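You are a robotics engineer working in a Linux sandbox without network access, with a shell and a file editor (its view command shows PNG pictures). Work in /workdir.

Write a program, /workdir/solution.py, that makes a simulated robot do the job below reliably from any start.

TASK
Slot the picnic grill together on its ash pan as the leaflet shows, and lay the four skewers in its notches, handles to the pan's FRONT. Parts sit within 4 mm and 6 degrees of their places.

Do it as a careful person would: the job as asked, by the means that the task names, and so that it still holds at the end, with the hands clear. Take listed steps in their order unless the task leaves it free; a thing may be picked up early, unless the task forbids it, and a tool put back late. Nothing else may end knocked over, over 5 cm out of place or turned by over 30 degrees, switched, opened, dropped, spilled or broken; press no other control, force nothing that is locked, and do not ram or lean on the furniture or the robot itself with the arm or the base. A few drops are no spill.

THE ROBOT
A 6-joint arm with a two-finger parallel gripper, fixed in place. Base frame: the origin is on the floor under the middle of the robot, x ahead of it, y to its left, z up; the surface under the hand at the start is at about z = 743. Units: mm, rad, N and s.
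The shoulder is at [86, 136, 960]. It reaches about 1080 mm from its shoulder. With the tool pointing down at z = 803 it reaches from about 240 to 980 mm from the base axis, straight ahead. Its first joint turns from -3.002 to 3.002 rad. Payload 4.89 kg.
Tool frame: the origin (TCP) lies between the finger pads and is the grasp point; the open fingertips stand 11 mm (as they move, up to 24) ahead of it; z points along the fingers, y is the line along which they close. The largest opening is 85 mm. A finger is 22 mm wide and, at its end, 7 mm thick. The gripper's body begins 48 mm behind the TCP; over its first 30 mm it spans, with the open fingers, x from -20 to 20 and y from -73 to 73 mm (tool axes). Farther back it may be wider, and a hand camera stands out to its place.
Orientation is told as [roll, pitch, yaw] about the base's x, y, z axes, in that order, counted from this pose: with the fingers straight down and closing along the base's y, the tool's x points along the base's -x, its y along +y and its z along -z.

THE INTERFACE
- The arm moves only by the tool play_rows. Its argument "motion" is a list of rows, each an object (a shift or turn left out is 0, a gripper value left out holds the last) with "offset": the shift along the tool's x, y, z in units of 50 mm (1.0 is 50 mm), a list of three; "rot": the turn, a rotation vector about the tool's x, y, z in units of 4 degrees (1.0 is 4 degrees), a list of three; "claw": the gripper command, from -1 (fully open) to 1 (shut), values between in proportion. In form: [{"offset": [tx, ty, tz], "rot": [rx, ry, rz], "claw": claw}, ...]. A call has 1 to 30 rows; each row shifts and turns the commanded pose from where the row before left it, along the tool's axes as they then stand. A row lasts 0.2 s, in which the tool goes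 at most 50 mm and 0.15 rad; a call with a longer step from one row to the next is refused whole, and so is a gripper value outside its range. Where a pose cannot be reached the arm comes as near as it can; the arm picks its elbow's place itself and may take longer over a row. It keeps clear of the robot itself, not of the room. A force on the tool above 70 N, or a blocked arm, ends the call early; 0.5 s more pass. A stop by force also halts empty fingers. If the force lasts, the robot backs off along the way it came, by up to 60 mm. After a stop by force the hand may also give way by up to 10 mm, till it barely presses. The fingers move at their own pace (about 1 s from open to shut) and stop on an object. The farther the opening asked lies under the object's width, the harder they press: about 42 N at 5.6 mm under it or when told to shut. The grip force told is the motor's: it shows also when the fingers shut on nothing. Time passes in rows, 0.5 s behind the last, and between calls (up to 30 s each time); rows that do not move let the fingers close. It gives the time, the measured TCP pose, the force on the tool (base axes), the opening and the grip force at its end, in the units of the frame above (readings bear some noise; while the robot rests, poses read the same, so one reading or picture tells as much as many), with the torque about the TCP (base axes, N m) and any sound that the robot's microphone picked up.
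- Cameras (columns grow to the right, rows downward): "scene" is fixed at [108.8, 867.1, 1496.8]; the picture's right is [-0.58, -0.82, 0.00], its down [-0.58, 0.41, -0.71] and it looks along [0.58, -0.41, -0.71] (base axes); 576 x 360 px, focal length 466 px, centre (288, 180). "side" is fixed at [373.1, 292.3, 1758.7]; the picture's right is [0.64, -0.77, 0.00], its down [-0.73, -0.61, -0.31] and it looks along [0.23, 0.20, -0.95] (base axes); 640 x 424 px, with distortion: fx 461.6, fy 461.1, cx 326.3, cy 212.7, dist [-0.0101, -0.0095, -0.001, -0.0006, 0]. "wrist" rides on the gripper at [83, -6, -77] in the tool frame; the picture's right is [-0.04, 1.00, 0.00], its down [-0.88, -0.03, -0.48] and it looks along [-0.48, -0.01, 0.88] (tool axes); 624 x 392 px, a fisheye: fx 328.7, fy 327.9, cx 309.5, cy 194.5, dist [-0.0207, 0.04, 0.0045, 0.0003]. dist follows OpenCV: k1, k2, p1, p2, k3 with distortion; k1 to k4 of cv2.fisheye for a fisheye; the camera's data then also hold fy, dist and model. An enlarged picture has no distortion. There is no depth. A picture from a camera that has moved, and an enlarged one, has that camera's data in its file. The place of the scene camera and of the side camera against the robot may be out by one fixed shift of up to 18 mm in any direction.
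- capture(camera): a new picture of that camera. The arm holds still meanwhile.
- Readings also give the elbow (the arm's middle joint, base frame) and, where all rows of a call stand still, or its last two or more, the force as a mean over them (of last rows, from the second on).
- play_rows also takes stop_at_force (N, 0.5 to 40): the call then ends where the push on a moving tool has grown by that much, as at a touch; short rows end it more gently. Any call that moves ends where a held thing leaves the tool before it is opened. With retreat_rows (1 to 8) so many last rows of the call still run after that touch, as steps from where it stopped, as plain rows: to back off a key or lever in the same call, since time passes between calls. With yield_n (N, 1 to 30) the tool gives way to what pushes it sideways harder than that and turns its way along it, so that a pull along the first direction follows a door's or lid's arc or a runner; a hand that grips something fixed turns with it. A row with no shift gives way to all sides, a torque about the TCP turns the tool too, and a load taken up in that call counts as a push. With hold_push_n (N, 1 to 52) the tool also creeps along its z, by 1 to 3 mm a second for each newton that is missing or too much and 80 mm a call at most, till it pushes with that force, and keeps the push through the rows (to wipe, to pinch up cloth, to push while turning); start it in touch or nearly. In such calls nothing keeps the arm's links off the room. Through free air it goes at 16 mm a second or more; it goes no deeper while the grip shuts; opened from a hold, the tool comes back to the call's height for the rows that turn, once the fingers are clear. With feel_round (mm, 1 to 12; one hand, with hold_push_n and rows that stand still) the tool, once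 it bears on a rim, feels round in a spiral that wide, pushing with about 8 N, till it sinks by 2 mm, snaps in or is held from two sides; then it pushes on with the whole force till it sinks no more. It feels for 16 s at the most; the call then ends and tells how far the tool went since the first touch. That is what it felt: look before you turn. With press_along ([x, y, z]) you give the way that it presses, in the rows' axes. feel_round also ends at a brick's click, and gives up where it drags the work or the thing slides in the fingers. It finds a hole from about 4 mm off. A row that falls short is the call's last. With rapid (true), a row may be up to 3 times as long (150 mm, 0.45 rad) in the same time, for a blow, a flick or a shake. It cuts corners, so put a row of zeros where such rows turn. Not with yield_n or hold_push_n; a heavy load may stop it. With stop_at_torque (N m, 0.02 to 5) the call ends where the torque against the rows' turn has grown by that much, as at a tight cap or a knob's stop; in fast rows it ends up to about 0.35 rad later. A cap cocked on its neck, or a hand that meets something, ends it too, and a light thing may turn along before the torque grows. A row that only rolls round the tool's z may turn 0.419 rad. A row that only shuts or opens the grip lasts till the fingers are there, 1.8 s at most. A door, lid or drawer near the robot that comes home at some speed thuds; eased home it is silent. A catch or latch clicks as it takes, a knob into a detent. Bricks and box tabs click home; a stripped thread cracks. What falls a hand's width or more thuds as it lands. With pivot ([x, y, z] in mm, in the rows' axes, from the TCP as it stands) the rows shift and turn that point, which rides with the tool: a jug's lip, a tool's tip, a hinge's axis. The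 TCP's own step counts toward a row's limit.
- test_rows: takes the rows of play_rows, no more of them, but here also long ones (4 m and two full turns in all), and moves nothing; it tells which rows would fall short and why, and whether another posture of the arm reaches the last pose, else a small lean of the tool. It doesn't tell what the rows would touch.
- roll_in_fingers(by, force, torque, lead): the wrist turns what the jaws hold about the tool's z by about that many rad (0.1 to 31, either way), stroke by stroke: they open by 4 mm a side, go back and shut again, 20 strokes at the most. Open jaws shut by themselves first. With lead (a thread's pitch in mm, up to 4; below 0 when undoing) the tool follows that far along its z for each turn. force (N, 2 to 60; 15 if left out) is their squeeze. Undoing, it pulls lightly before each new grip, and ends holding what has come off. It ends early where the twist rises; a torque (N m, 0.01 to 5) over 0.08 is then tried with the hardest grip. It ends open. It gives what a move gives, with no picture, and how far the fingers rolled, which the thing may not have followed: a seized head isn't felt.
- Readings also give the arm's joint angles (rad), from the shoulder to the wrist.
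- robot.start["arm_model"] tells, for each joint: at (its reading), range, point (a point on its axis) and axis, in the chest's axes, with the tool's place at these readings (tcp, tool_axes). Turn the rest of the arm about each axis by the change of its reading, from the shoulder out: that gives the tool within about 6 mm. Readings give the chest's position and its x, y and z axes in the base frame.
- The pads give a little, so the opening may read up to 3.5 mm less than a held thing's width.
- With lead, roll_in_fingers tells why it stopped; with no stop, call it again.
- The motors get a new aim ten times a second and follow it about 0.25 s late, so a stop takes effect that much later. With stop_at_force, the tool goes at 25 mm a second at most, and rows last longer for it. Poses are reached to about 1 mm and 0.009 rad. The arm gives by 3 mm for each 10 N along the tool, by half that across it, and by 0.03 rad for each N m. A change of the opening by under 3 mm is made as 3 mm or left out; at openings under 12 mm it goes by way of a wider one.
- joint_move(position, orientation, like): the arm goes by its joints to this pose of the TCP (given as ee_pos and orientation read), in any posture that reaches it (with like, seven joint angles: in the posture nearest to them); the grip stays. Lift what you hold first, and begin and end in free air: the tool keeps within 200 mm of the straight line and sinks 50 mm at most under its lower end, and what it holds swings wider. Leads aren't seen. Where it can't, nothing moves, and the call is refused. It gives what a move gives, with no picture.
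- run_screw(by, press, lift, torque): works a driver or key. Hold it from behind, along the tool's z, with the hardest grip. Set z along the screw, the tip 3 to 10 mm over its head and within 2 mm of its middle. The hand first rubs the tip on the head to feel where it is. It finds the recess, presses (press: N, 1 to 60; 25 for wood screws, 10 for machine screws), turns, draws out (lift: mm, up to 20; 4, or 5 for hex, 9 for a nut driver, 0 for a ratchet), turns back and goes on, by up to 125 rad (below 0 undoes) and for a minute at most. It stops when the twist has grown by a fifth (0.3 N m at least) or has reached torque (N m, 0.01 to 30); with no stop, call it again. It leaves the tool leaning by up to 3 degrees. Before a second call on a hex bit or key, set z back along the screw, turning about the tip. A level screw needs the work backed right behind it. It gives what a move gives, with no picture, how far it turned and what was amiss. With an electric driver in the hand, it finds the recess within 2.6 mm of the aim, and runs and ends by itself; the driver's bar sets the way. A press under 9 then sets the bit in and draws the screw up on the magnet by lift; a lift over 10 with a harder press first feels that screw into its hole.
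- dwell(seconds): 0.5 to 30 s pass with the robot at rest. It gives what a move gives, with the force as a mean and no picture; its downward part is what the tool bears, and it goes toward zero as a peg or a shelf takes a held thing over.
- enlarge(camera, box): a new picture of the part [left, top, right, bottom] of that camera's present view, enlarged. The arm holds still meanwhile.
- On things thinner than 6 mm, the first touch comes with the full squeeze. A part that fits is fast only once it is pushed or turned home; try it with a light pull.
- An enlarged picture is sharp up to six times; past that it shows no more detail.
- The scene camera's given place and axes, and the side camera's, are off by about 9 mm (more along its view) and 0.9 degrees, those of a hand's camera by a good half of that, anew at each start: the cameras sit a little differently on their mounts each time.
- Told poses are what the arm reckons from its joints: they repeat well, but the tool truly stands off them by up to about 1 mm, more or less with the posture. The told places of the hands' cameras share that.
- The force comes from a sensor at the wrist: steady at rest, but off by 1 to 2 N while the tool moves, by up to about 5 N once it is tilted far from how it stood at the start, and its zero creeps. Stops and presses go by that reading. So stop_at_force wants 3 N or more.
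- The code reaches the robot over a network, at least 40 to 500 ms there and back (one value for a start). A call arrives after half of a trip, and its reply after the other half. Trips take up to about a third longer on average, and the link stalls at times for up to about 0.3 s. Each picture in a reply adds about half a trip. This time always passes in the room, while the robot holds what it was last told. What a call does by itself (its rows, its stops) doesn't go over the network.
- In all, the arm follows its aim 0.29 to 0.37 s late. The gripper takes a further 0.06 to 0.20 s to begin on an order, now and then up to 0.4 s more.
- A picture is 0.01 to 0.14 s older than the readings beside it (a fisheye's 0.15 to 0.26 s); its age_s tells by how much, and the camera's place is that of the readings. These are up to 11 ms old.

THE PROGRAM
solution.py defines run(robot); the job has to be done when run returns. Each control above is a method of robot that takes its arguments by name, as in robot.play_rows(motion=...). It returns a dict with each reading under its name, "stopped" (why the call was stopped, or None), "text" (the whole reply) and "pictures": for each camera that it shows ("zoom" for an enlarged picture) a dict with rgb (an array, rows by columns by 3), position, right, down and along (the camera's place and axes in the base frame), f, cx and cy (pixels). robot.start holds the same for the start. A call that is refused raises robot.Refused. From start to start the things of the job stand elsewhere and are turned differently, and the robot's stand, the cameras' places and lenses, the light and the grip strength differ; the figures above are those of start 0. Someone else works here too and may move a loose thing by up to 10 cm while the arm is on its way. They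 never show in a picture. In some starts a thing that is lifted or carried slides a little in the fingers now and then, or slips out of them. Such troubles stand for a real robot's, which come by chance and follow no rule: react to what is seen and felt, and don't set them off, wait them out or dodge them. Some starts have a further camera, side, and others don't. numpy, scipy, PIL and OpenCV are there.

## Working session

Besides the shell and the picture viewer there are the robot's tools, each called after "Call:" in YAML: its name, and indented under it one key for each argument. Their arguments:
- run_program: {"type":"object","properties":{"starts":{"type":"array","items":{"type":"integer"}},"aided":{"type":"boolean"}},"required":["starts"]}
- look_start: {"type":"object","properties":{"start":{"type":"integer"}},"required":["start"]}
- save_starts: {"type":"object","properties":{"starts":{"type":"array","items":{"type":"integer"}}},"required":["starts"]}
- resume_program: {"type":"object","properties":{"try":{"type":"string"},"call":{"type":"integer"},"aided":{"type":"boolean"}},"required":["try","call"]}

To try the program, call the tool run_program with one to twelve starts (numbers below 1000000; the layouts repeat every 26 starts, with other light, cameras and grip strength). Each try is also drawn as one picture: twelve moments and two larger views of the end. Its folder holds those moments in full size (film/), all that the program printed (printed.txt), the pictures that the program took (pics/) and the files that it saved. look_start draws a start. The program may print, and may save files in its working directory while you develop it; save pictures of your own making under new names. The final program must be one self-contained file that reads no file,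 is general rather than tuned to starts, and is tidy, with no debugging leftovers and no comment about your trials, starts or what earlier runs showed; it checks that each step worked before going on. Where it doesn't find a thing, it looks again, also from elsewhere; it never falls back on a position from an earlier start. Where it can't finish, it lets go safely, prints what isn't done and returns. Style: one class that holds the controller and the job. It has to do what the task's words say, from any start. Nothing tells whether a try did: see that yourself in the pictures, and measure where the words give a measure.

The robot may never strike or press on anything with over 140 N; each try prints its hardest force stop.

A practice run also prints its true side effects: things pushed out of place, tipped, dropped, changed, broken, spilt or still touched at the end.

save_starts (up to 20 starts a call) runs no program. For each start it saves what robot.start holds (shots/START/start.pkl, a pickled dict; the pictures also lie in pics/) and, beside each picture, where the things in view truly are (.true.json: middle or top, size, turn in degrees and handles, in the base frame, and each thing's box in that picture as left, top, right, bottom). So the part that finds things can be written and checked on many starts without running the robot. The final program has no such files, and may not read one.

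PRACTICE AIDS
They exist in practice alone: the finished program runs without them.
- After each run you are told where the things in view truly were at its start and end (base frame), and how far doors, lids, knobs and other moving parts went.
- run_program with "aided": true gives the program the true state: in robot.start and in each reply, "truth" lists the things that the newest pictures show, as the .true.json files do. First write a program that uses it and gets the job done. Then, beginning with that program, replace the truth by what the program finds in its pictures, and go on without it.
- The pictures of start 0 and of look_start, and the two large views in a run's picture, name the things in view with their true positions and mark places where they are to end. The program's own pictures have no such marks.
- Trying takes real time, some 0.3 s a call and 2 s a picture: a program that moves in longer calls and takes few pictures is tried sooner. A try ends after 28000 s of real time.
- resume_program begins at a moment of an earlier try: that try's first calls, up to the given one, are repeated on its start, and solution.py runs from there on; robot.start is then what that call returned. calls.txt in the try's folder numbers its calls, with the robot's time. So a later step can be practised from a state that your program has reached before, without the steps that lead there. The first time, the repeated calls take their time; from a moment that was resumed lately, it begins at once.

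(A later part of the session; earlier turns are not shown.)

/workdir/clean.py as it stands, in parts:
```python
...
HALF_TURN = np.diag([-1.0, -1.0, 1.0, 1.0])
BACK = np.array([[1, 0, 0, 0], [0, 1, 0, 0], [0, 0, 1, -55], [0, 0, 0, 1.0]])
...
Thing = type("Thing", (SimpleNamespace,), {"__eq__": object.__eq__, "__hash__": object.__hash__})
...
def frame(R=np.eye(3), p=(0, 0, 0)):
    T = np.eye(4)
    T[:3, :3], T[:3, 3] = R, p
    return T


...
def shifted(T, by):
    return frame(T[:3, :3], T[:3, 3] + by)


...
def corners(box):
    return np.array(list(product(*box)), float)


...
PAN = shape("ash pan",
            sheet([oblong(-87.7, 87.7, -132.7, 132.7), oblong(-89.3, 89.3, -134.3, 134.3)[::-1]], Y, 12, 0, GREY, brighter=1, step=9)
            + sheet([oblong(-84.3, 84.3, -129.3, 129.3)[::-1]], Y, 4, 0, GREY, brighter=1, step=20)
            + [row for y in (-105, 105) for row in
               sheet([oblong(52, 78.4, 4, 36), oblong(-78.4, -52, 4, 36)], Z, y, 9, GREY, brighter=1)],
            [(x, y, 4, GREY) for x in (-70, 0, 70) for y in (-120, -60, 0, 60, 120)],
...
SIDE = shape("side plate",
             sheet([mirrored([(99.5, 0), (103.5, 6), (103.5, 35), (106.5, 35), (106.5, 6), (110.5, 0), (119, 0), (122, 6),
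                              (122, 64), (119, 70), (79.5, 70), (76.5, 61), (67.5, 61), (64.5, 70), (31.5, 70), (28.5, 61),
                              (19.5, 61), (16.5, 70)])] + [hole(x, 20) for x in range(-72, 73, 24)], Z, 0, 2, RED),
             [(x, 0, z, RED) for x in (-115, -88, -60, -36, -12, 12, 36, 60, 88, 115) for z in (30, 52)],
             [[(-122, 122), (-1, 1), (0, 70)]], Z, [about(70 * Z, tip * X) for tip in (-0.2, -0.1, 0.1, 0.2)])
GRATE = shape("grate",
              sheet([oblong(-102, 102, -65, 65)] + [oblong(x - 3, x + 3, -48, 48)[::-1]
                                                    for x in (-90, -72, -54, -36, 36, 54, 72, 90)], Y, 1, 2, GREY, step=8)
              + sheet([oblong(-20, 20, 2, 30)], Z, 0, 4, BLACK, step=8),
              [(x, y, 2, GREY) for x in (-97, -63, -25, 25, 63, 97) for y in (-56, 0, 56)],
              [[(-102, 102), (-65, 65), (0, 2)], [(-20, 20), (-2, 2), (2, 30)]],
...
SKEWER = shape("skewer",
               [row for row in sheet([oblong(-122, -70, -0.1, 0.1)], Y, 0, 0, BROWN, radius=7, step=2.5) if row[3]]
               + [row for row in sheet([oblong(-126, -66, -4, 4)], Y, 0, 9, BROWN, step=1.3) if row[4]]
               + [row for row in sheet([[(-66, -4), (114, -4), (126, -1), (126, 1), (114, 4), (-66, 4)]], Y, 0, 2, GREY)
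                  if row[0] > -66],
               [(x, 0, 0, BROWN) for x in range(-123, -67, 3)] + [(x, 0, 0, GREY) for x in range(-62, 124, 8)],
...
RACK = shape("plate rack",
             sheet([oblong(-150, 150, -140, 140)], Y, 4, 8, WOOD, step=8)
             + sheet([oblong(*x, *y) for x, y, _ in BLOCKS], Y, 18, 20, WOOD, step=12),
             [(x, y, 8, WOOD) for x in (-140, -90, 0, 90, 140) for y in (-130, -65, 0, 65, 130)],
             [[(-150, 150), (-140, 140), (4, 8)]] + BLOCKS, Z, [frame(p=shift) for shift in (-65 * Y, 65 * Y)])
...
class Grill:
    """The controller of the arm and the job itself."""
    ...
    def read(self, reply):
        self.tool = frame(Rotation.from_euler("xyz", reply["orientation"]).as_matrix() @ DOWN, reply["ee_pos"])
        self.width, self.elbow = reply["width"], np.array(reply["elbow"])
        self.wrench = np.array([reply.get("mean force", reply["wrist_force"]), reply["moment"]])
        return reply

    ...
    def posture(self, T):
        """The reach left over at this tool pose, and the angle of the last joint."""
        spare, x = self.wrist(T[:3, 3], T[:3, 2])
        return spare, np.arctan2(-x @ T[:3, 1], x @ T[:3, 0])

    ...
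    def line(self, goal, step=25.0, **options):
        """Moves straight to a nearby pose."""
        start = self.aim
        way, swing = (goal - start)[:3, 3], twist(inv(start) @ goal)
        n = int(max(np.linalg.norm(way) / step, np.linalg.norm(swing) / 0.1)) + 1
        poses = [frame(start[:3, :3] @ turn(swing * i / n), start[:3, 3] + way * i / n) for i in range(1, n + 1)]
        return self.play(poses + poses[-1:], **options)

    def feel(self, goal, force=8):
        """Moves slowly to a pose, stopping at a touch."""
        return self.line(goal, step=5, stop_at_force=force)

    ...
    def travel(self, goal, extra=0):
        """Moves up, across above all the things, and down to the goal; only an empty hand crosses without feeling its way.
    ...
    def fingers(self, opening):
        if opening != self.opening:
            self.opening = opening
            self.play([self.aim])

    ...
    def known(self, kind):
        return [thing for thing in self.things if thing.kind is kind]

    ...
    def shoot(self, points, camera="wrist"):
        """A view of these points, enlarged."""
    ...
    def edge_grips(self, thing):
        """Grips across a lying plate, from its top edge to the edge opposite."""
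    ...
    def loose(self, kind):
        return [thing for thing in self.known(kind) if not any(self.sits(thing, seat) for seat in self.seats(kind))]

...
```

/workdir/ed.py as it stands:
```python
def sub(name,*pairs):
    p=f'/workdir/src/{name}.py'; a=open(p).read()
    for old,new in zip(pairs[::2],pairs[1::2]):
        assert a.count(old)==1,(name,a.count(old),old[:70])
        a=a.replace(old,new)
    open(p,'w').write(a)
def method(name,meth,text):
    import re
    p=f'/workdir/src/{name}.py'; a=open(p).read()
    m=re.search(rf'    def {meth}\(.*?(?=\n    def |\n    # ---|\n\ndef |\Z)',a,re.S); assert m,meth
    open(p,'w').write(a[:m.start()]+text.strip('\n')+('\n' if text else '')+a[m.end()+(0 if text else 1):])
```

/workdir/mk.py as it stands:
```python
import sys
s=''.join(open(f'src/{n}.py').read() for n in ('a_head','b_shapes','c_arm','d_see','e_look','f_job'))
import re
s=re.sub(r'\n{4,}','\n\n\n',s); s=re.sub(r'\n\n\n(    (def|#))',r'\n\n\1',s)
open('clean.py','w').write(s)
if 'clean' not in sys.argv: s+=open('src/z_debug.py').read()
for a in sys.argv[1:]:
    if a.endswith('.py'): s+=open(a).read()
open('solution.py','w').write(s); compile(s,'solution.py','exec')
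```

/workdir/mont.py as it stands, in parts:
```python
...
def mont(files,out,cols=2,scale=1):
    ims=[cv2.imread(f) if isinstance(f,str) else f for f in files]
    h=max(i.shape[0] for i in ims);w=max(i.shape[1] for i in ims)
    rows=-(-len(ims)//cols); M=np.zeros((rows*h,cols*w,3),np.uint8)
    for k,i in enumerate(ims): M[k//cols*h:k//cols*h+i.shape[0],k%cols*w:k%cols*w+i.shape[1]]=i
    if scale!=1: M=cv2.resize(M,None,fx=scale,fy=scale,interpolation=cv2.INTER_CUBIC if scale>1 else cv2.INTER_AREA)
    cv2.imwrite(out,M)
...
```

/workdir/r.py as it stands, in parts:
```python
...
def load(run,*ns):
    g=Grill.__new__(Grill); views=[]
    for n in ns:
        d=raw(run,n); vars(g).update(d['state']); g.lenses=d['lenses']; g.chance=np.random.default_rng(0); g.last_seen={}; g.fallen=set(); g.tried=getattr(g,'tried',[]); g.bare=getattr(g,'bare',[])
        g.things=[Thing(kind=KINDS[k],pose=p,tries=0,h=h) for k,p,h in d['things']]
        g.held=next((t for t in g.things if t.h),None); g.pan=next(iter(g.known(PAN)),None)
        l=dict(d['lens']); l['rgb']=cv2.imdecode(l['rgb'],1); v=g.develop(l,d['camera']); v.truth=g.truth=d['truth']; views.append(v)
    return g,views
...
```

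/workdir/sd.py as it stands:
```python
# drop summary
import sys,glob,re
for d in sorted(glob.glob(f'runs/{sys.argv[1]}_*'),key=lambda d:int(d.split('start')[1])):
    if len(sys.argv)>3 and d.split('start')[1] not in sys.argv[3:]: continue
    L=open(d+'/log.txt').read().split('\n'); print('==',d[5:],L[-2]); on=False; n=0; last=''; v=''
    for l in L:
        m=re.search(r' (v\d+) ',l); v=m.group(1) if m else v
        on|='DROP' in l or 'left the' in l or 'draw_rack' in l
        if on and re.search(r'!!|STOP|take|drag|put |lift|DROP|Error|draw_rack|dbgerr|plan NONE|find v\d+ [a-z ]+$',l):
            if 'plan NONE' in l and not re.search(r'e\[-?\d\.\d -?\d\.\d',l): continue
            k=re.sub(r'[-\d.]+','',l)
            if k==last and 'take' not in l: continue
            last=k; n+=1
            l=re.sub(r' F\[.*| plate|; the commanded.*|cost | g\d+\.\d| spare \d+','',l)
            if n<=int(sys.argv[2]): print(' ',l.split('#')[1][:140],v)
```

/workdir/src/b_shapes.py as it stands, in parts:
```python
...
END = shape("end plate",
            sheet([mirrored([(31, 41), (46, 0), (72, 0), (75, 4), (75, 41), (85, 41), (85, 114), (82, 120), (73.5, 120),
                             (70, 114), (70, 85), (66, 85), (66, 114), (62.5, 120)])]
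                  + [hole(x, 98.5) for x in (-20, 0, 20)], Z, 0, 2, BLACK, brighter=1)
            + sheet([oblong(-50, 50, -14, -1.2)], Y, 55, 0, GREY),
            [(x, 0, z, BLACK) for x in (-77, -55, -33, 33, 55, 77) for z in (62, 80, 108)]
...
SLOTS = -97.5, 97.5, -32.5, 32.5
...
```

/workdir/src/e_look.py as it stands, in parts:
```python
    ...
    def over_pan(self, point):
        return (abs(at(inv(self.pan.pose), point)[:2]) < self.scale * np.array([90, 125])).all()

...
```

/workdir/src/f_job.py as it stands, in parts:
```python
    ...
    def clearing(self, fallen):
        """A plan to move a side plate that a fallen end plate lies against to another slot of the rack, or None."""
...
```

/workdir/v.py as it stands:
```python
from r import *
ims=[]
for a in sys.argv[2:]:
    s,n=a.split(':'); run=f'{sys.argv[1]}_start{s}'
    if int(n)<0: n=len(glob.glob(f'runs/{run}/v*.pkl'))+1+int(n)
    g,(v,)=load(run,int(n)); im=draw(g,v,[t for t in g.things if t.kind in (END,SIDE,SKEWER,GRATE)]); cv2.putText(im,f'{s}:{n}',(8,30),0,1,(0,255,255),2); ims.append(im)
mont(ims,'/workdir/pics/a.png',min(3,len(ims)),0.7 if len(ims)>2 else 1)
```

Call:
run_program:
  starts: [230,234,238,239,240,241,242,243]
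  aided: true

```text
start 230: the program ran to its end; ended at 3339 s after 933 calls; force stops 0; side effects: none; picture: runs/027_start230/film.png
truly, at the start (base frame, mm): steel ash pan middle [591.0, 312.0, 764.0], turned -91.0 degrees; black end plate middle [637.0, 709.0, 817.0], turned -6.0 degrees; red side plate middle [624.0, 579.0, 791.0], turned -6.0 degrees; black end plate middle [630.0, 643.0, 817.0], turned -6.0 degrees; red side plate middle [617.0, 513.0, 791.0], turned 174.0 degrees; fire grate middle [563.0, -46.0, 771.0], turned -4.0 degrees; flat skewer middle [576.0, 129.0, 770.0], turned -94.0 degrees; flat skewer middle [574.0, 97.0, 770.0], turned -94.0 degrees; flat skewer middle [571.0, 65.0, 770.0], turned -94.0 degrees; flat skewer middle [569.0, 34.0, 770.0], turned -94.0 degrees
truly, at the end (base frame, mm): steel ash pan middle [592.0, 312.0, 764.0], turned -91.0 degrees; black end plate middle [613.0, 596.0, 774.0], turned -1.0 degrees; red side plate middle [620.0, 575.0, 783.0], turned -3.0 degrees; black end plate middle [594.0, 413.0, 812.0], turned -1.0 degrees; red side plate middle [617.0, 511.0, 791.0], turned 174.0 degrees; fire grate middle [563.0, -46.0, 771.0], turned -4.0 degrees; flat skewer middle [576.0, 129.0, 770.0], turned -94.0 degrees; flat skewer middle [574.0, 97.0, 770.0], turned -94.0 degrees; flat skewer middle [571.0, 65.0, 770.0], turned -94.0 degrees; flat skewer middle [569.0, 34.0, 770.0], turned -94.0 degrees; plate rack middle [627.0, 613.0, 763.0], turned -96.0 degrees; picnic grill leaflet middle [923.0, 276.0, 878.0], turned -91.0 degrees; skewer board middle [568.0, 19.0, 758.0], turned -94.0 degrees
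Not done: end plate, side plate, grate, skewer; 1 end plate(s) couldn't be seated.

start 234: the program ran to its end; ended at 1203 s after 388 calls; force stops 0; side effects: none; picture: runs/027_start234/film.png
truly, at the start (base frame, mm): steel ash pan middle [692.0, 452.0, 762.0], turned -81.0 degrees; black end plate middle [623.0, 859.0, 814.0], turned -173.0 degrees; red side plate middle [612.0, 725.0, 789.0], turned 162.0 degrees; black end plate middle [632.0, 791.0, 814.0], turned -173.0 degrees; red side plate middle [650.0, 654.0, 789.0], turned -173.0 degrees; fire grate middle [700.0, 70.0, 767.0], turned 5.0 degrees; flat skewer middle [637.0, 273.0, 748.0], turned -85.0 degrees; flat skewer middle [687.0, 212.0, 765.0], turned -85.0 degrees; flat skewer middle [690.0, 181.0, 765.0], turned -85.0 degrees; flat skewer middle [693.0, 149.0, 765.0], turned -85.0 degrees; skewer board middle [694.0, 134.0, 754.0], turned -85.0 degrees
truly, at the end (base frame, mm): steel ash pan middle [692.0, 452.0, 762.0], turned -81.0 degrees; black end plate middle [708.0, 350.0, 810.0], turned -171.0 degrees; red side plate middle [608.0, 720.0, 778.0], turned 159.0 degrees; black end plate middle [691.0, 769.0, 778.0], turned 171.0 degrees; red side plate middle [666.0, 647.0, 796.0], turned 168.0 degrees; fire grate middle [700.0, 70.0, 767.0], turned 5.0 degrees; flat skewer middle [637.0, 273.0, 748.0], turned -85.0 degrees; flat skewer middle [687.0, 212.0, 765.0], turned -85.0 degrees; flat skewer middle [690.0, 181.0, 765.0], turned -85.0 degrees; flat skewer middle [693.0, 149.0, 765.0], turned -85.0 degrees; picnic grill leaflet middle [986.0, 498.0, 875.0], turned -86.0 degrees; plate rack middle [636.0, 757.0, 760.0], turned -82.0 degrees
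Not done: end plate, side plate, grate, skewer; 1 end plate(s) couldn't be seated.

start 238: the program ran to its end; ended at 3683 s after 981 calls; force stops 0; side effects: mg end1 on the floor; picture: runs/027_start238/film.png
truly, at the start (base frame, mm): steel ash pan middle [659.0, 313.0, 751.0], turned -101.0 degrees; black end plate middle [705.0, 727.0, 805.0], turned -5.0 degrees; red side plate middle [692.0, 593.0, 778.0], turned 175.0 degrees; black end plate middle [698.0, 659.0, 805.0], turned -5.0 degrees; red side plate middle [685.0, 524.0, 778.0], turned 175.0 degrees; fire grate middle [648.0, -62.0, 757.0], turned -4.0 degrees; flat skewer middle [662.0, 117.0, 755.0], turned -94.0 degrees; flat skewer middle [660.0, 85.0, 755.0], turned -94.0 degrees; flat skewer middle [682.0, 65.0, 755.0], turned 86.0 degrees; flat skewer middle [655.0, 19.0, 755.0], turned -94.0 degrees; skewer board middle [654.0, 4.0, 743.0], turned -94.0 degrees
truly, at the end (base frame, mm): steel ash pan middle [659.0, 314.0, 751.0], turned -101.0 degrees; black end plate middle [679.0, 417.0, 800.0], turned -11.0 degrees; red side plate middle [692.0, 593.0, 778.0], turned 175.0 degrees; black end plate middle [552.0, 530.0, -1.0], turned -59.0 degrees; red side plate middle [685.0, 524.0, 778.0], turned 175.0 degrees; fire grate middle [648.0, -62.0, 757.0], turned -4.0 degrees; flat skewer middle [662.0, 117.0, 755.0], turned -94.0 degrees; flat skewer middle [660.0, 85.0, 755.0], turned -94.0 degrees; flat skewer middle [682.0, 65.0, 755.0], turned 86.0 degrees; flat skewer middle [655.0, 19.0, 755.0], turned -94.0 degrees; plate rack middle [695.0, 630.0, 749.0], turned -95.0 degrees; picnic grill leaflet middle [1014.0, 263.0, 864.0], turned -91.0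 degrees
Not done: end plate, side plate, grate, skewer; 1 end plate(s) couldn't be seated.

start 239: the program ran to its end; ended at 3087 s after 796 calls; force stops 0; side effects: none; picture: runs/027_start239/film.png
truly, at the start (base frame, mm): steel ash pan middle [647.0, 274.0, 749.0], turned -82.0 degrees; black end plate middle [717.0, 685.0, 801.0], turned -15.0 degrees; red side plate middle [684.0, 560.0, 776.0], turned 165.0 degrees; black end plate middle [701.0, 622.0, 801.0], turned -15.0 degrees; red side plate middle [668.0, 497.0, 776.0], turned 165.0 degrees; fire grate middle [690.0, -115.0, 755.0], turned -157.0 degrees; flat skewer middle [645.0, 82.0, 755.0], turned -81.0 degrees; flat skewer middle [631.0, 42.0, 755.0], turned -76.0 degrees; flat skewer middle [662.0, 12.0, 755.0], turned -76.0 degrees; flat skewer middle [669.0, -19.0, 755.0], turned -76.0 degrees
truly, at the end (base frame, mm): steel ash pan middle [646.0, 274.0, 749.0], turned -82.0 degrees; black end plate middle [898.0, 268.0, 738.0], turned 82.0 degrees; red side plate middle [684.0, 561.0, 776.0], turned 165.0 degrees; black end plate middle [632.0, 373.0, 796.0], turned 8.0 degrees; red side plate middle [668.0, 497.0, 776.0], turned 165.0 degrees; fire grate middle [690.0, -115.0, 755.0], turned -157.0 degrees; flat skewer middle [645.0, 82.0, 755.0], turned -81.0 degrees; flat skewer middle [631.0, 42.0, 755.0], turned -76.0 degrees; flat skewer middle [662.0, 12.0, 755.0], turned -76.0 degrees; flat skewer middle [669.0, -19.0, 755.0], turned -76.0 degrees; plate rack middle [694.0, 595.0, 748.0], turned -105.0 degrees; skewer board middle [672.0, -32.0, 743.0], turned -77.0 degrees
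Not done: end plate, side plate, grate, skewer; 1 end plate(s) couldn't be seated.

start 240: the program ran to its end; ended at 809 s after 321 calls; force stops 0; side effects: none; picture: runs/027_start240/film.png
truly, at the start (base frame, mm): steel ash pan middle [556.0, 427.0, 764.0], turned -83.0 degrees; black end plate middle [503.0, 816.0, 813.0], turned 12.0 degrees; red side plate middle [529.0, 695.0, 789.0], turned 12.0 degrees; black end plate middle [516.0, 754.0, 813.0], turned 12.0 degrees; red side plate middle [543.0, 634.0, 789.0], turned -168.0 degrees; fire grate middle [562.0, 66.0, 770.0], turned -176.0 degrees; flat skewer middle [549.0, 249.0, 770.0], turned -85.0 degrees; flat skewer middle [552.0, 208.0, 770.0], turned -86.0 degrees; flat skewer middle [554.0, 177.0, 770.0], turned -86.0 degrees; flat skewer middle [556.0, 145.0, 770.0], turned -86.0 degrees; skewer board middle [558.0, 131.0, 758.0], turned -86.0 degrees
truly, at the end (base frame, mm): steel ash pan middle [565.0, 423.0, 764.0], turned -82.0 degrees; black end plate middle [552.0, 517.0, 809.0], turned 8.0 degrees; red side plate middle [500.0, 413.0, 833.0], turned 98.0 degrees; black end plate middle [578.0, 328.0, 809.0], turned -172.0 degrees; red side plate middle [630.0, 431.0, 833.0], turned 98.0 degrees; fire grate middle [562.0, 66.0, 770.0], turned -176.0 degrees; flat skewer middle [549.0, 249.0, 770.0], turned -85.0 degrees; flat skewer middle [552.0, 208.0, 770.0], turned -86.0 degrees; flat skewer middle [554.0, 177.0, 770.0], turned -86.0 degrees; flat skewer middle [556.0, 145.0, 770.0], turned -86.0 degrees; picnic grill leaflet middle [888.0, 443.0, 879.0], turned -71.0 degrees; plate rack middle [541.0, 705.0, 763.0], turned -74.0 degrees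; skewer board middle [558.0, 131.0, 758.0], turned -86.0 degrees
Not done: grate, skewer; short.

start 241: the program ran to its end; ended at 965 s after 335 calls; force stops 0; side effects: none; picture: runs/027_start241/film.png
truly, at the start (base frame, mm): steel ash pan middle [682.0, 290.0, 756.0], turned -85.0 degrees; black end plate middle [585.0, 689.0, 808.0], turned 13.0 degrees; red side plate middle [615.0, 562.0, 782.0], turned 13.0 degrees; black end plate middle [601.0, 624.0, 808.0], turned 13.0 degrees; red side plate middle [631.0, 497.0, 782.0], turned 13.0 degrees; fire grate middle [686.0, -99.0, 762.0], turned -175.0 degrees; flat skewer middle [677.0, 130.0, 760.0], turned -101.0 degrees; flat skewer middle [686.0, 68.0, 762.0], turned -82.0 degrees; flat skewer middle [691.0, 32.0, 762.0], turned -82.0 degrees; flat skewer middle [696.0, -4.0, 762.0], turned -82.0 degrees; plate rack middle [607.0, 597.0, 754.0], turned -77.0 degrees
truly, at the end (base frame, mm): steel ash pan middle [682.0, 290.0, 756.0], turned -85.0 degrees; black end plate middle [592.0, 633.0, 805.0], turned 13.0 degrees; red side plate middle [616.0, 559.0, 782.0], turned 13.0 degrees; black end plate middle [600.0, 621.0, 808.0], turned 13.0 degrees; red side plate middle [631.0, 494.0, 782.0], turned 13.0 degrees; fire grate middle [686.0, -99.0, 762.0], turned -175.0 degrees; flat skewer middle [677.0, 130.0, 760.0], turned -101.0 degrees; flat skewer middle [686.0, 68.0, 762.0], turned -82.0 degrees; flat skewer middle [691.0, 32.0, 762.0], turned -82.0 degrees; flat skewer middle [696.0, -4.0, 762.0], turned -82.0 degrees; picnic grill leaflet middle [996.0, 306.0, 870.0], turned -67.0 degrees; plate rack middle [608.0, 594.0, 754.0], turned -77.0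 degrees; skewer board middle [698.0, -21.0, 749.0], turned -82.0 degrees
Not done: end plate, side plate, grate, skewer; 2 end plate(s) couldn't be seated.

start 242: the program ran to its end; ended at 893 s after 329 calls; force stops 0; side effects: none; picture: runs/027_start242/film.png
truly, at the start (base frame, mm): steel ash pan middle [567.0, 318.0, 750.0], turned -80.0 degrees; black end plate middle [576.0, 722.0, 801.0], turned -6.0 degrees; red side plate middle [562.0, 596.0, 776.0], turned 174.0 degrees; black end plate middle [569.0, 658.0, 801.0], turned -6.0 degrees; red side plate middle [538.0, 539.0, 776.0], turned 157.0 degrees; fire grate middle [624.0, -79.0, 757.0], turned -179.0 degrees; flat skewer middle [592.0, 116.0, 758.0], turned -92.0 degrees; flat skewer middle [608.0, 72.0, 758.0], turned -87.0 degrees; flat skewer middle [610.0, 38.0, 758.0], turned -87.0 degrees; flat skewer middle [609.0, 12.0, 758.0], turned -86.0 degrees
truly, at the end (base frame, mm): steel ash pan middle [567.0, 318.0, 750.0], turned -80.0 degrees; black end plate middle [584.0, 222.0, 796.0], turned -170.0 degrees; red side plate middle [501.0, 306.0, 821.0], turned 100.0 degrees; black end plate middle [550.0, 415.0, 796.0], turned 10.0 degrees; red side plate middle [634.0, 330.0, 821.0], turned -80.0 degrees; fire grate middle [624.0, -79.0, 757.0], turned -179.0 degrees; flat skewer middle [592.0, 116.0, 758.0], turned -92.0 degrees; flat skewer middle [608.0, 72.0, 758.0], turned -87.0 degrees; flat skewer middle [610.0, 38.0, 758.0], turned -87.0 degrees; flat skewer middle [609.0, 12.0, 758.0], turned -86.0 degrees; plate rack middle [566.0, 630.0, 749.0], turned -96.0 degrees; picnic grill leaflet middle [898.0, 341.0, 865.0], turned -90.0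 degrees
Not done: grate, skewer; short.

start 243: the program ran to its end; ended at 724 s after 256 calls; force stops 0; side effects: none; picture: runs/027_start243/film.png
truly, at the start (base frame, mm): steel ash pan middle [627.0, 190.0, 764.0], turned -81.0 degrees; black end plate middle [652.0, 606.0, 813.0], turned 0.0 degrees; red side plate middle [652.0, 484.0, 789.0], turned -165.0 degrees; black end plate middle [652.0, 544.0, 813.0], turned 0.0 degrees; red side plate middle [652.0, 421.0, 789.0], turned 180.0 degrees; fire grate middle [593.0, -186.0, 770.0], turned 177.0 degrees; flat skewer middle [608.0, 7.0, 770.0], turned -93.0 degrees; flat skewer middle [596.0, -32.0, 770.0], turned -99.0 degrees; flat skewer middle [604.0, -64.0, 770.0], turned -93.0 degrees; flat skewer middle [603.0, -94.0, 770.0], turned -89.0 degrees; picnic grill leaflet middle [958.0, 150.0, 879.0], turned -112.0 degrees; skewer board middle [601.0, -117.0, 758.0], turned -93.0 degrees
truly, at the end (base frame, mm): steel ash pan middle [628.0, 190.0, 764.0], turned -81.0 degrees; black end plate middle [613.0, 284.0, 808.0], turned 9.0 degrees; red side plate middle [564.0, 179.0, 832.0], turned 99.0 degrees; black end plate middle [643.0, 96.0, 808.0], turned -171.0 degrees; red side plate middle [693.0, 201.0, 832.0], turned -81.0 degrees; fire grate middle [593.0, -186.0, 770.0], turned 177.0 degrees; flat skewer middle [608.0, 7.0, 770.0], turned -93.0 degrees; flat skewer middle [596.0, -32.0, 770.0], turned -99.0 degrees; flat skewer middle [604.0, -64.0, 770.0], turned -93.0 degrees; flat skewer middle [603.0, -94.0, 770.0], turned -89.0 degrees; plate rack middle [652.0, 517.0, 762.0], turned -90.0 degrees; picnic grill leaflet middle [958.0, 150.0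, 879.0], turned -112.0 degrees
Not done: grate, skewer; short.
```

```bash
cd /workdir; python3 sd.py 027 13 230 234 238 239 241 | cut -c1-150; python3 v.py 027 230:-4 234:-3 241:-3 239:-1 238:24 239:30
```

```text
== 027_start230 3338#933 END cpu 1228 mem 315
  62 DROP end [633.3 703.3 929.2] v22
  63 put False left[40.2 284.5 83.5] v22
  82 find v30 side   v30
  82 find v30 end   v30
  93 take end True 6.7 G[0 0 136] z[0.18 0.00 -0.98] lean 0.03 to 0.00 goal 0.00 open 22 off[-0.1 -0.1 0.6] w4.0 v32
  116 put True left[0.7 0.3 0.3] v34
  129 find v39 side   v39
  140 take side True 19.5 G[0 0 85] z[0.35 0.00 -0.94] lean 0.03 to 0.05 goal -0.00 open 22 off[-2.1 0.3 -3.4] w2.1 v41
  192 put False left[-1.9 -1.9 89.1] v41
  196 feel STOP [-1 1 28] v41
  238 find v60 end   v60
  242 plan NONE 2 end s0.48 t89/90 e[1.3 0.9 -0.5] y-0.1  v62
  249 take end True 25.6 G[-15 4 81] z[-0.24 -0.95 0.22] lean 1.56 to 1.56 goal 1.52 open 85 off[-4.9 3.1 -16.2] w45.1 v62
== 027_start234 1202#388 END cpu 313 mem 316
  61 DROP end [596.8 824.0 968.9] v22
  62 !! ['heard: thud'] [596.8, 824.0, 968.8] v22
  62 put False left[-91.2 484.1 102.8] v22
  117 find v46 end   v46
  125 feel STOP [2 -24 27] v48
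  126 take end False 12.3 G[0 0 126] z[-0.18 0.00 -0.98] lean -1.13 to -0.80 goal 0.00 open 22 off[-1.2 36.8 -85.4] w22.8 v48
  138 find v53 end   v53
  151 take end True 12.3 G[-30 0 138] z[-0.51 0.00 -0.86] lean -1.06 to -0.30 goal -0.00 open 25 off[-12.4 -64.2 -19.5] w4.1 v55
  175 put True left[1.1 0.4 1.0] v57
  188 find v62 end   v62
  201 take side True 27.1 G[-50 0 74] z[0.78 0.00 -0.62] lean 0.03 to -0.00 goal -0.00 open 22 off[-0.6 0.6 0.0] w2.0 v64
  249 put False left[-0.5 0.0 88.2] v64
  254 feel STOP [-1 -1 35] v64
== 027_start238 3682#981 END cpu 1401 mem 316
  106 DROP end [648.6 348.6 995.3] v28
  107 !! ['heard: thud'] [648.6, 348.6, 995.4] v28
  107 put False left[11.8 143.9 159.9] v28
  108 !! ['heard: thud, thud, thud'] [648.6, 348.6, 995.3] v28
  144 find v45 end   v45
== 027_start239 3086#796 END cpu 911 mem 328
  64 DROP end [640.3 408.0 999.4] v22
  65 !! ['heard: thud'] [640.3, 408.0, 999.5] v22
  65 put False left[9.1 28.2 162.2] v22
  90 find v33 side   v33
  90 find v33 end   v33
  102 take end True 0.3 G[0 0 94] z[0.18 0.00 -0.98] lean 0.03 to 0.00 goal 0.00 open 22 off[0.3 -0.0 0.3] w2.0 v35
  118 put True left[0.6 0.7 0.6] v37
  132 find v42 side   v42
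  132 find v42 end   v42
  142 !! ['stopped in row 1: the held thing left the tool v44
  142 take end True 10.1 G[0 8 81] z[0.00 -1.00 0.03] lean 1.76 to 1.76 goal 1.72 open 85 off[1.5 1.3 -14.1] w54.3 v44
  144 !! ['stopped in row 8: the held thing left the tool v44
  144 lift False v44
== 027_start241 964#335 END cpu 181 mem 329
  61 DROP end [578.7 693.8 934.4] v22
  62 put False left[-94.6 297.7 98.3] v22
  81 find v30 side   v30
  81 find v30 end   v30
  95 take end False 14.7 G[0 0 130] z[0.00 0.00 -1.00] lean 0.60 to 0.30 goal -0.00 open 22 off[0.7 -26.6 -68.1] w22.3 v32
  106 find v37 side   v37
  123 take end False 21.2 G[10 0 124] z[0.18 0.00 -0.98] lean 0.03 to -0.00 goal 0.03 open 22 off[-0.4 0.0 -56.2] w22.1 v41
  123 draw_rack None cpu16 v41
  145 take end False 20.7 G[0 0 124] z[0.18 0.00 -0.98] lean 0.02 to 0.00 goal 0.02 open 22 off[-0.8 -0.5 -54.5] w21.6 v47
  145 draw_rack None cpu14 v47
  163 take end False 11.5 G[0 0 116] z[0.00 0.00 -1.00] lean 0.25 to 0.25 goal -0.00 open 22 off[1.0 -0.9 -55.2] w22.1 v51
  187 take end False 21.7 G[10 0 110] z[0.00 0.00 -1.00] lean 0.02 to 0.04 goal 0.02 open 22 off[0.3 -0.4 -54.2] w22.3 v57
  187 draw_rack None cpu14 v57
```

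View /workdir/pics/a.png

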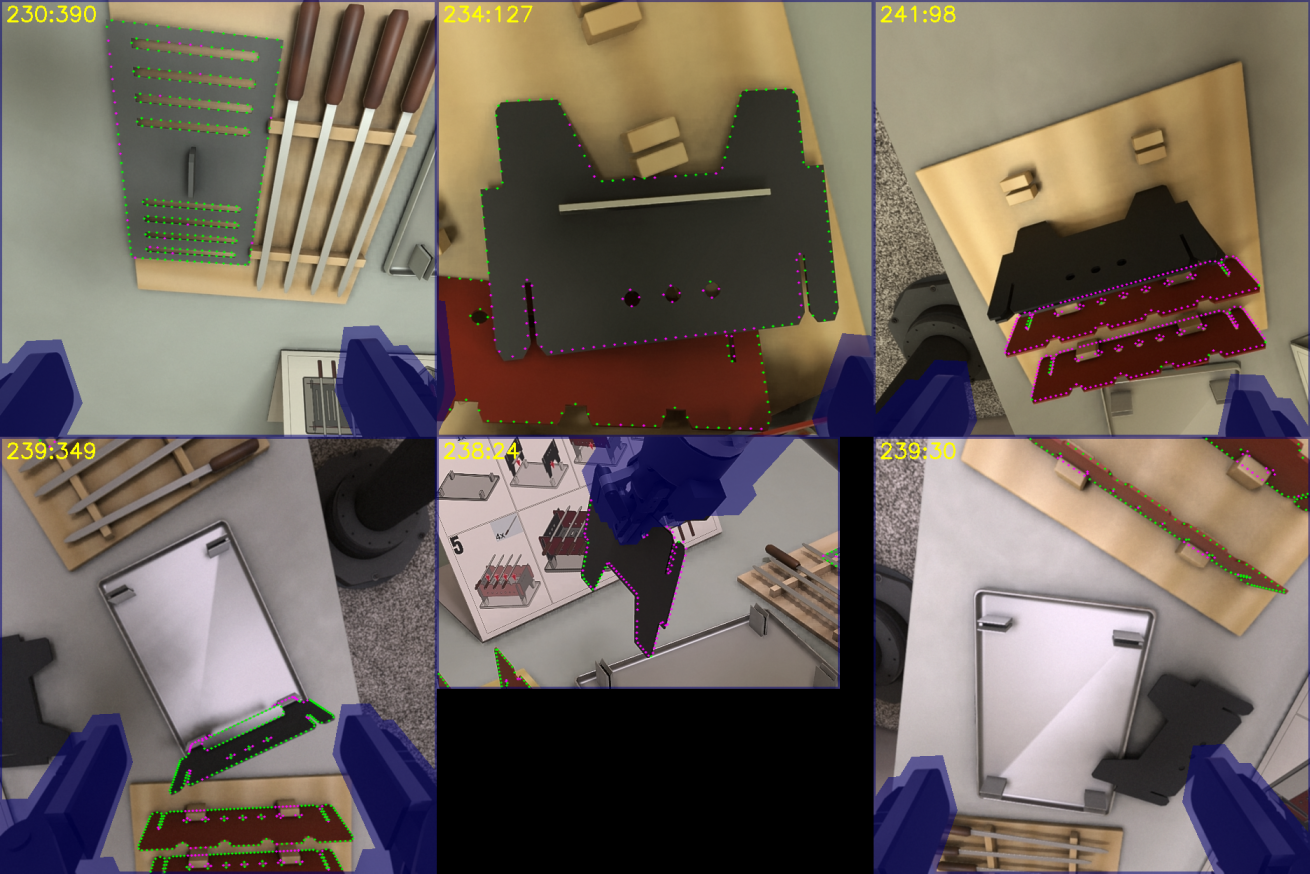

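```bash
cd /workdir && python3 - <<'E'
import ed
ed.method('f_job','clearing','')
ed.sub('f_job','''        if kind is END and cost > 12.5 and (clearing := self.clearing(thing)):
            plan = clearing
        elif kind in''','''        if kind in''','< (7 if plan.goal[2, 2] > 0.95 else 25)','< (7 if self.over_pan(plan.goal[:3, 3]) else 25)')
ed.sub('b_shapes','''SLOTS = -97.5, 97.5, -32.5, 32.5
''','','for y in SLOTS]','for y in (-97.5, -32.5, 32.5, 97.5)]')
E
grep -n -B4 -A3 "the job$" src/f_job.py; python3 mk.py; cat mkexp.py; grep -v effort runs/027_start239/log.txt | awk -F'#' '{split($2,a," "); if (a[1]>=130 && a[1]<=330) print}' | grep -E "take|drag|True end|lift|put|!!" | grep -v "t[01]/" | cut -c1-200; sed -n 134,143p runs/027_start239/calls.txt
```

```text
292-                    self.let_go(plan.opening)
293-                    self.review_rack()
294-                break
295-
296:    # ------------------------------------------------------------------ the job
297-
298-    def seats(self, kind):
299-        return [self.pan.pose @ frame(seat[:3, :3], self.scale * seat[:3, 3]) for seat in SEATS[kind]]
import sys
a=open('src/aided.py').read()
i=a.index('    def job(self):'); j=a.index('HAND=np')
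pre='''    def st(self,n,names=('grate','board')):
        f=self.force; m=self.reply['moment']; self.tag=n; self.shoot(); print(n,f,m,self.width,[(t['centre'],t['yaw'],t['tilt']) for t in self.truth if any(k in t['name'] for k in names)])
    def job(self):
        self.note(self.robot.start)
        p=[t for t in self.truth if 'ash pan' in t['name']][0]; s=self.scale=p['size'][0]/270; self.table=p['foot_top_z'][0]
'''
open('solution.py','w').write(open('src/a_head.py').read()+open('src/c_arm0.py').read()+a[:i]+pre+sys.stdin.read()+a[j:].replace('if ex: print',"if ex and 0: print"))
400#136 confirm v44 True end s0.75 t101/101 e[-0.4 -0.1 -0.7] y0.5  
422#142 !! ['stopped in row 1: the held thing left the tool; the commanded pose is now the measured one'] [808.2, 276.7, 761.2]
422#142 take end plate True cost 10.1 G[0 8 81] z[0.00 -1.00 0.03] lean 1.76 to 1.76 goal 1.72 open 85 spare 99 off[1.5 1.3 -14.1] w54.3 g4.1 F[-2.7 1.2 8.8] 
426#144 !! ['stopped in row 8: the held thing left the tool; the commanded pose is now the measured one'] [810.3, 276.2, 770.2]
426#144 lift False F[-0.1 0.9 -0.2] 
492#167 confirm v54 True end s0.77 t101/101 e[-0.5 -0.1 -0.4] y0.1  
520#175 take end plate False cost 10.1 G[0 8 81] z[0.00 -1.00 0.03] lean 1.76 to 1.76 goal 1.72 open 85 spare 78 off[0.2 0.5 -57.7] w85.1 g0.1 F[0.1 0.5 -1.1] 
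618#210 confirm v71 True end s0.78 t101/101 e[-0.8 0.5 -0.4] y-0.5  
640#216 !! ['stopped in row 1: the held thing left the tool; the commanded pose is now the measured one'] [853.1, 271.8, 764.8]
640#216 take end plate True cost 10.1 G[0 8 81] z[0.00 -1.00 0.03] lean 1.76 to 1.76 goal 1.72 open 85 spare 55 off[2.3 -2.2 -16.8] w45.1 g1.6 F[-3.4 1.1 9.2] 
643#218 !! ['stopped in row 7: the held thing left the tool; the commanded pose is now the measured one'] [854.4, 271.2, 771.6]
643#218 lift False F[1.4 1.1 0.7] 
710#241 confirm v81 True end s0.77 t101/101 e[-0.3 0.7 -0.5] y0.3  
732#247 take end plate True cost 10.2 G[0 5 81] z[0.00 -0.99 0.10] lean 1.76 to 1.76 goal 1.72 open 85 spare 46 off[2.1 1.7 -17.2] w46.8 g37.9 F[-5.7 0.9 15.6] 
736#249 lift False F[-2.6 1.6 3.5] 
134 394.7 s enlarge
135 400.3 s play_rows
136 400.8 s enlarge
137 407.0 s play_rows
138 412.9 s play_rows
139 416.7 s play_rows
140 418.2 s play_rows
141 419.7 s dwell
142 421.7 s play_rows
143 423.2 s dwell
```

```bash
cd /workdir && cat > mkx.py <<'E'
# experiment: python3 mkx.py run view < body
import sys
pre=f'''
import pickle
def fm(v,d=1): return "["+" ".join(f"{{x:.{{d}}f}}" for x in v)+"]"
def run(robot):
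    KINDS={{k.name:k for k in (PAN,END,SIDE,GRATE,SKEWER,RACK)}}
    d=pickle.load(open('/workdir/runs/{sys.argv[1]}/v{int(sys.argv[2]):03d}.pkl','rb'))
    g=Grill.__new__(Grill); vars(g).update(d['state']); g.robot=robot; g.lenses=d['lenses']; g.chance=np.random.default_rng(0); g.last_seen={{}}; g.fallen={{END}}
    for c,l in g.lenses.items(): l['rgb']=robot.capture(camera=c)['pictures'][c]['rgb'] if c=='wrist' else np.zeros((int(2*l['cy']),int(2*l['cx']),3))
    g.things=[Thing(kind=KINDS[k],pose=p,tries=0) for k,p,h in d['things']]; g.held=None; g.pan=g.known(PAN)[0]; g.rack=(g.known(RACK)+[None])[0]
    def st(n,cam=None):
        r=g.read(robot.dwell(seconds=0.5)); print(n,fm(g.tool[:3,3]-g.table*Z),'w',g.width,'g',r['gripper_force'],'F',fm(g.wrench[0]),fm(g.wrench[1],2))
        if cam: cv2.imwrite('/workdir/pics/x_'+n+'.png',g.shoot(g.tool[:3,3]+corners([(-55,55)]*2+[(-20,20)]),cam).lens['rgb'][...,::-1])
'''
open('solution.py','w').write(open('clean.py').read()+pre+sys.stdin.read())
E
python3 mkx.py 027_start239 44 <<'E'
    th,=g.loose(END)
    ways=[w for w in g.edge_grips(th)]
    w=min(ways,key=lambda w: (th.pose@w.grip)[2,2]*100+abs(w.grip[0,3])+0.01*w.cost)
    w=min([w._replace(grip=w.grip@s) for s in (frame(),HALF_TURN)],key=lambda w: abs(g.posture(th.pose@w.grip)[1]))
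    E=th.pose@w.grip; print(E.round(2),w.width)
    g.travel(E@BACK); g.feel(shifted(E,-5*Z)); st('touch'); g.line(g.tool); st('relax','wrist')
    g.line(g.aim@frame(p=4*Z)); st('press')
    g.fingers(0); st('shut','wrist')
    g.line(shifted(g.aim,40*Z),step=2); st('lift','wrist')
E
```

```text
(no output)
```

Call:
resume_program:
  try: "027_start239"
  call: 136
  aided: true

```text
start 239: the program ran to its end; ended at 437 s after 16 calls; force stops 0; side effects: mg end0 is still touched; picture: runs/028_start239/film.png
truly, at the start (base frame, mm): steel ash pan middle [647.0, 274.0, 749.0], turned -82.0 degrees; black end plate middle [717.0, 685.0, 801.0], turned -15.0 degrees; red side plate middle [684.0, 560.0, 776.0], turned 165.0 degrees; black end plate middle [701.0, 622.0, 801.0], turned -15.0 degrees; red side plate middle [668.0, 497.0, 776.0], turned 165.0 degrees; fire grate middle [690.0, -115.0, 755.0], turned -157.0 degrees; flat skewer middle [645.0, 82.0, 755.0], turned -81.0 degrees; flat skewer middle [631.0, 42.0, 755.0], turned -76.0 degrees; flat skewer middle [662.0, 12.0, 755.0], turned -76.0 degrees; flat skewer middle [669.0, -19.0, 755.0], turned -76.0 degrees
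truly, at the end (base frame, mm): steel ash pan middle [646.0, 274.0, 749.0], turned -82.0 degrees; black end plate middle [809.0, 276.0, 755.0], turned 77.0 degrees; red side plate middle [684.0, 561.0, 776.0], turned 165.0 degrees; black end plate middle [632.0, 373.0, 796.0], turned 8.0 degrees; red side plate middle [668.0, 497.0, 776.0], turned 165.0 degrees; fire grate middle [690.0, -115.0, 755.0], turned -157.0 degrees; flat skewer middle [645.0, 82.0, 755.0], turned -81.0 degrees; flat skewer middle [631.0, 42.0, 755.0], turned -76.0 degrees; flat skewer middle [662.0, 12.0, 755.0], turned -76.0 degrees; flat skewer middle [669.0, -19.0, 755.0], turned -76.0 degrees; picnic grill leaflet middle [999.0, 267.0, 864.0], turned -85.0 degrees; skewer board middle [672.0, -32.0, 743.0], turned -77.0 degrees; plate rack middle [694.0, 595.0, 748.0], turned -105.0 degrees
[[-2.2000e-01 -9.8000e-01 -0.0000e+00  8.0277e+02]
 [-9.8000e-01  2.2000e-01 -0.0000e+00  2.7630e+02]
 [ 0.0000e+00 -0.0000e+00 -1.0000e+00  7.3559e+02]
 [ 0.0000e+00  0.0000e+00  0.0000e+00  1.0000e+00]] 79.95182436791366
touch [802.7 276.0 11.1] w 84.8 g 0.1 F [-0.5 0.5 -0.3] [-0.11 -0.07 -0.01]
relax [802.7 276.0 11.1] w 84.8 g 0.7 F [-0.6 0.6 -0.3] [-0.05 -0.08 -0.02]
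press [802.6 275.7 10.8] w 85.7 g 1.8 F [-1.6 0.2 7.1] [-0.07 0.12 -0.01]
shut [803.5 276.8 22.8] w 59.1 g 39.0 F [-9.0 -0.7 28.4] [-0.33 -1.39 -0.04]
lift [803.4 276.1 52.8] w 19.6 g 37.8 F [-1.1 -0.1 9.2] [-0.18 -0.78 -0.01]
```

```bash
cd /workdir && python3 -c "
import cv2;from mont import mont
mont([cv2.imread(f'pics/x_{n}.png') for n in ('relax','shut','lift')],'pics/a.png',3,0.7)"
```

```text
(no output)
```

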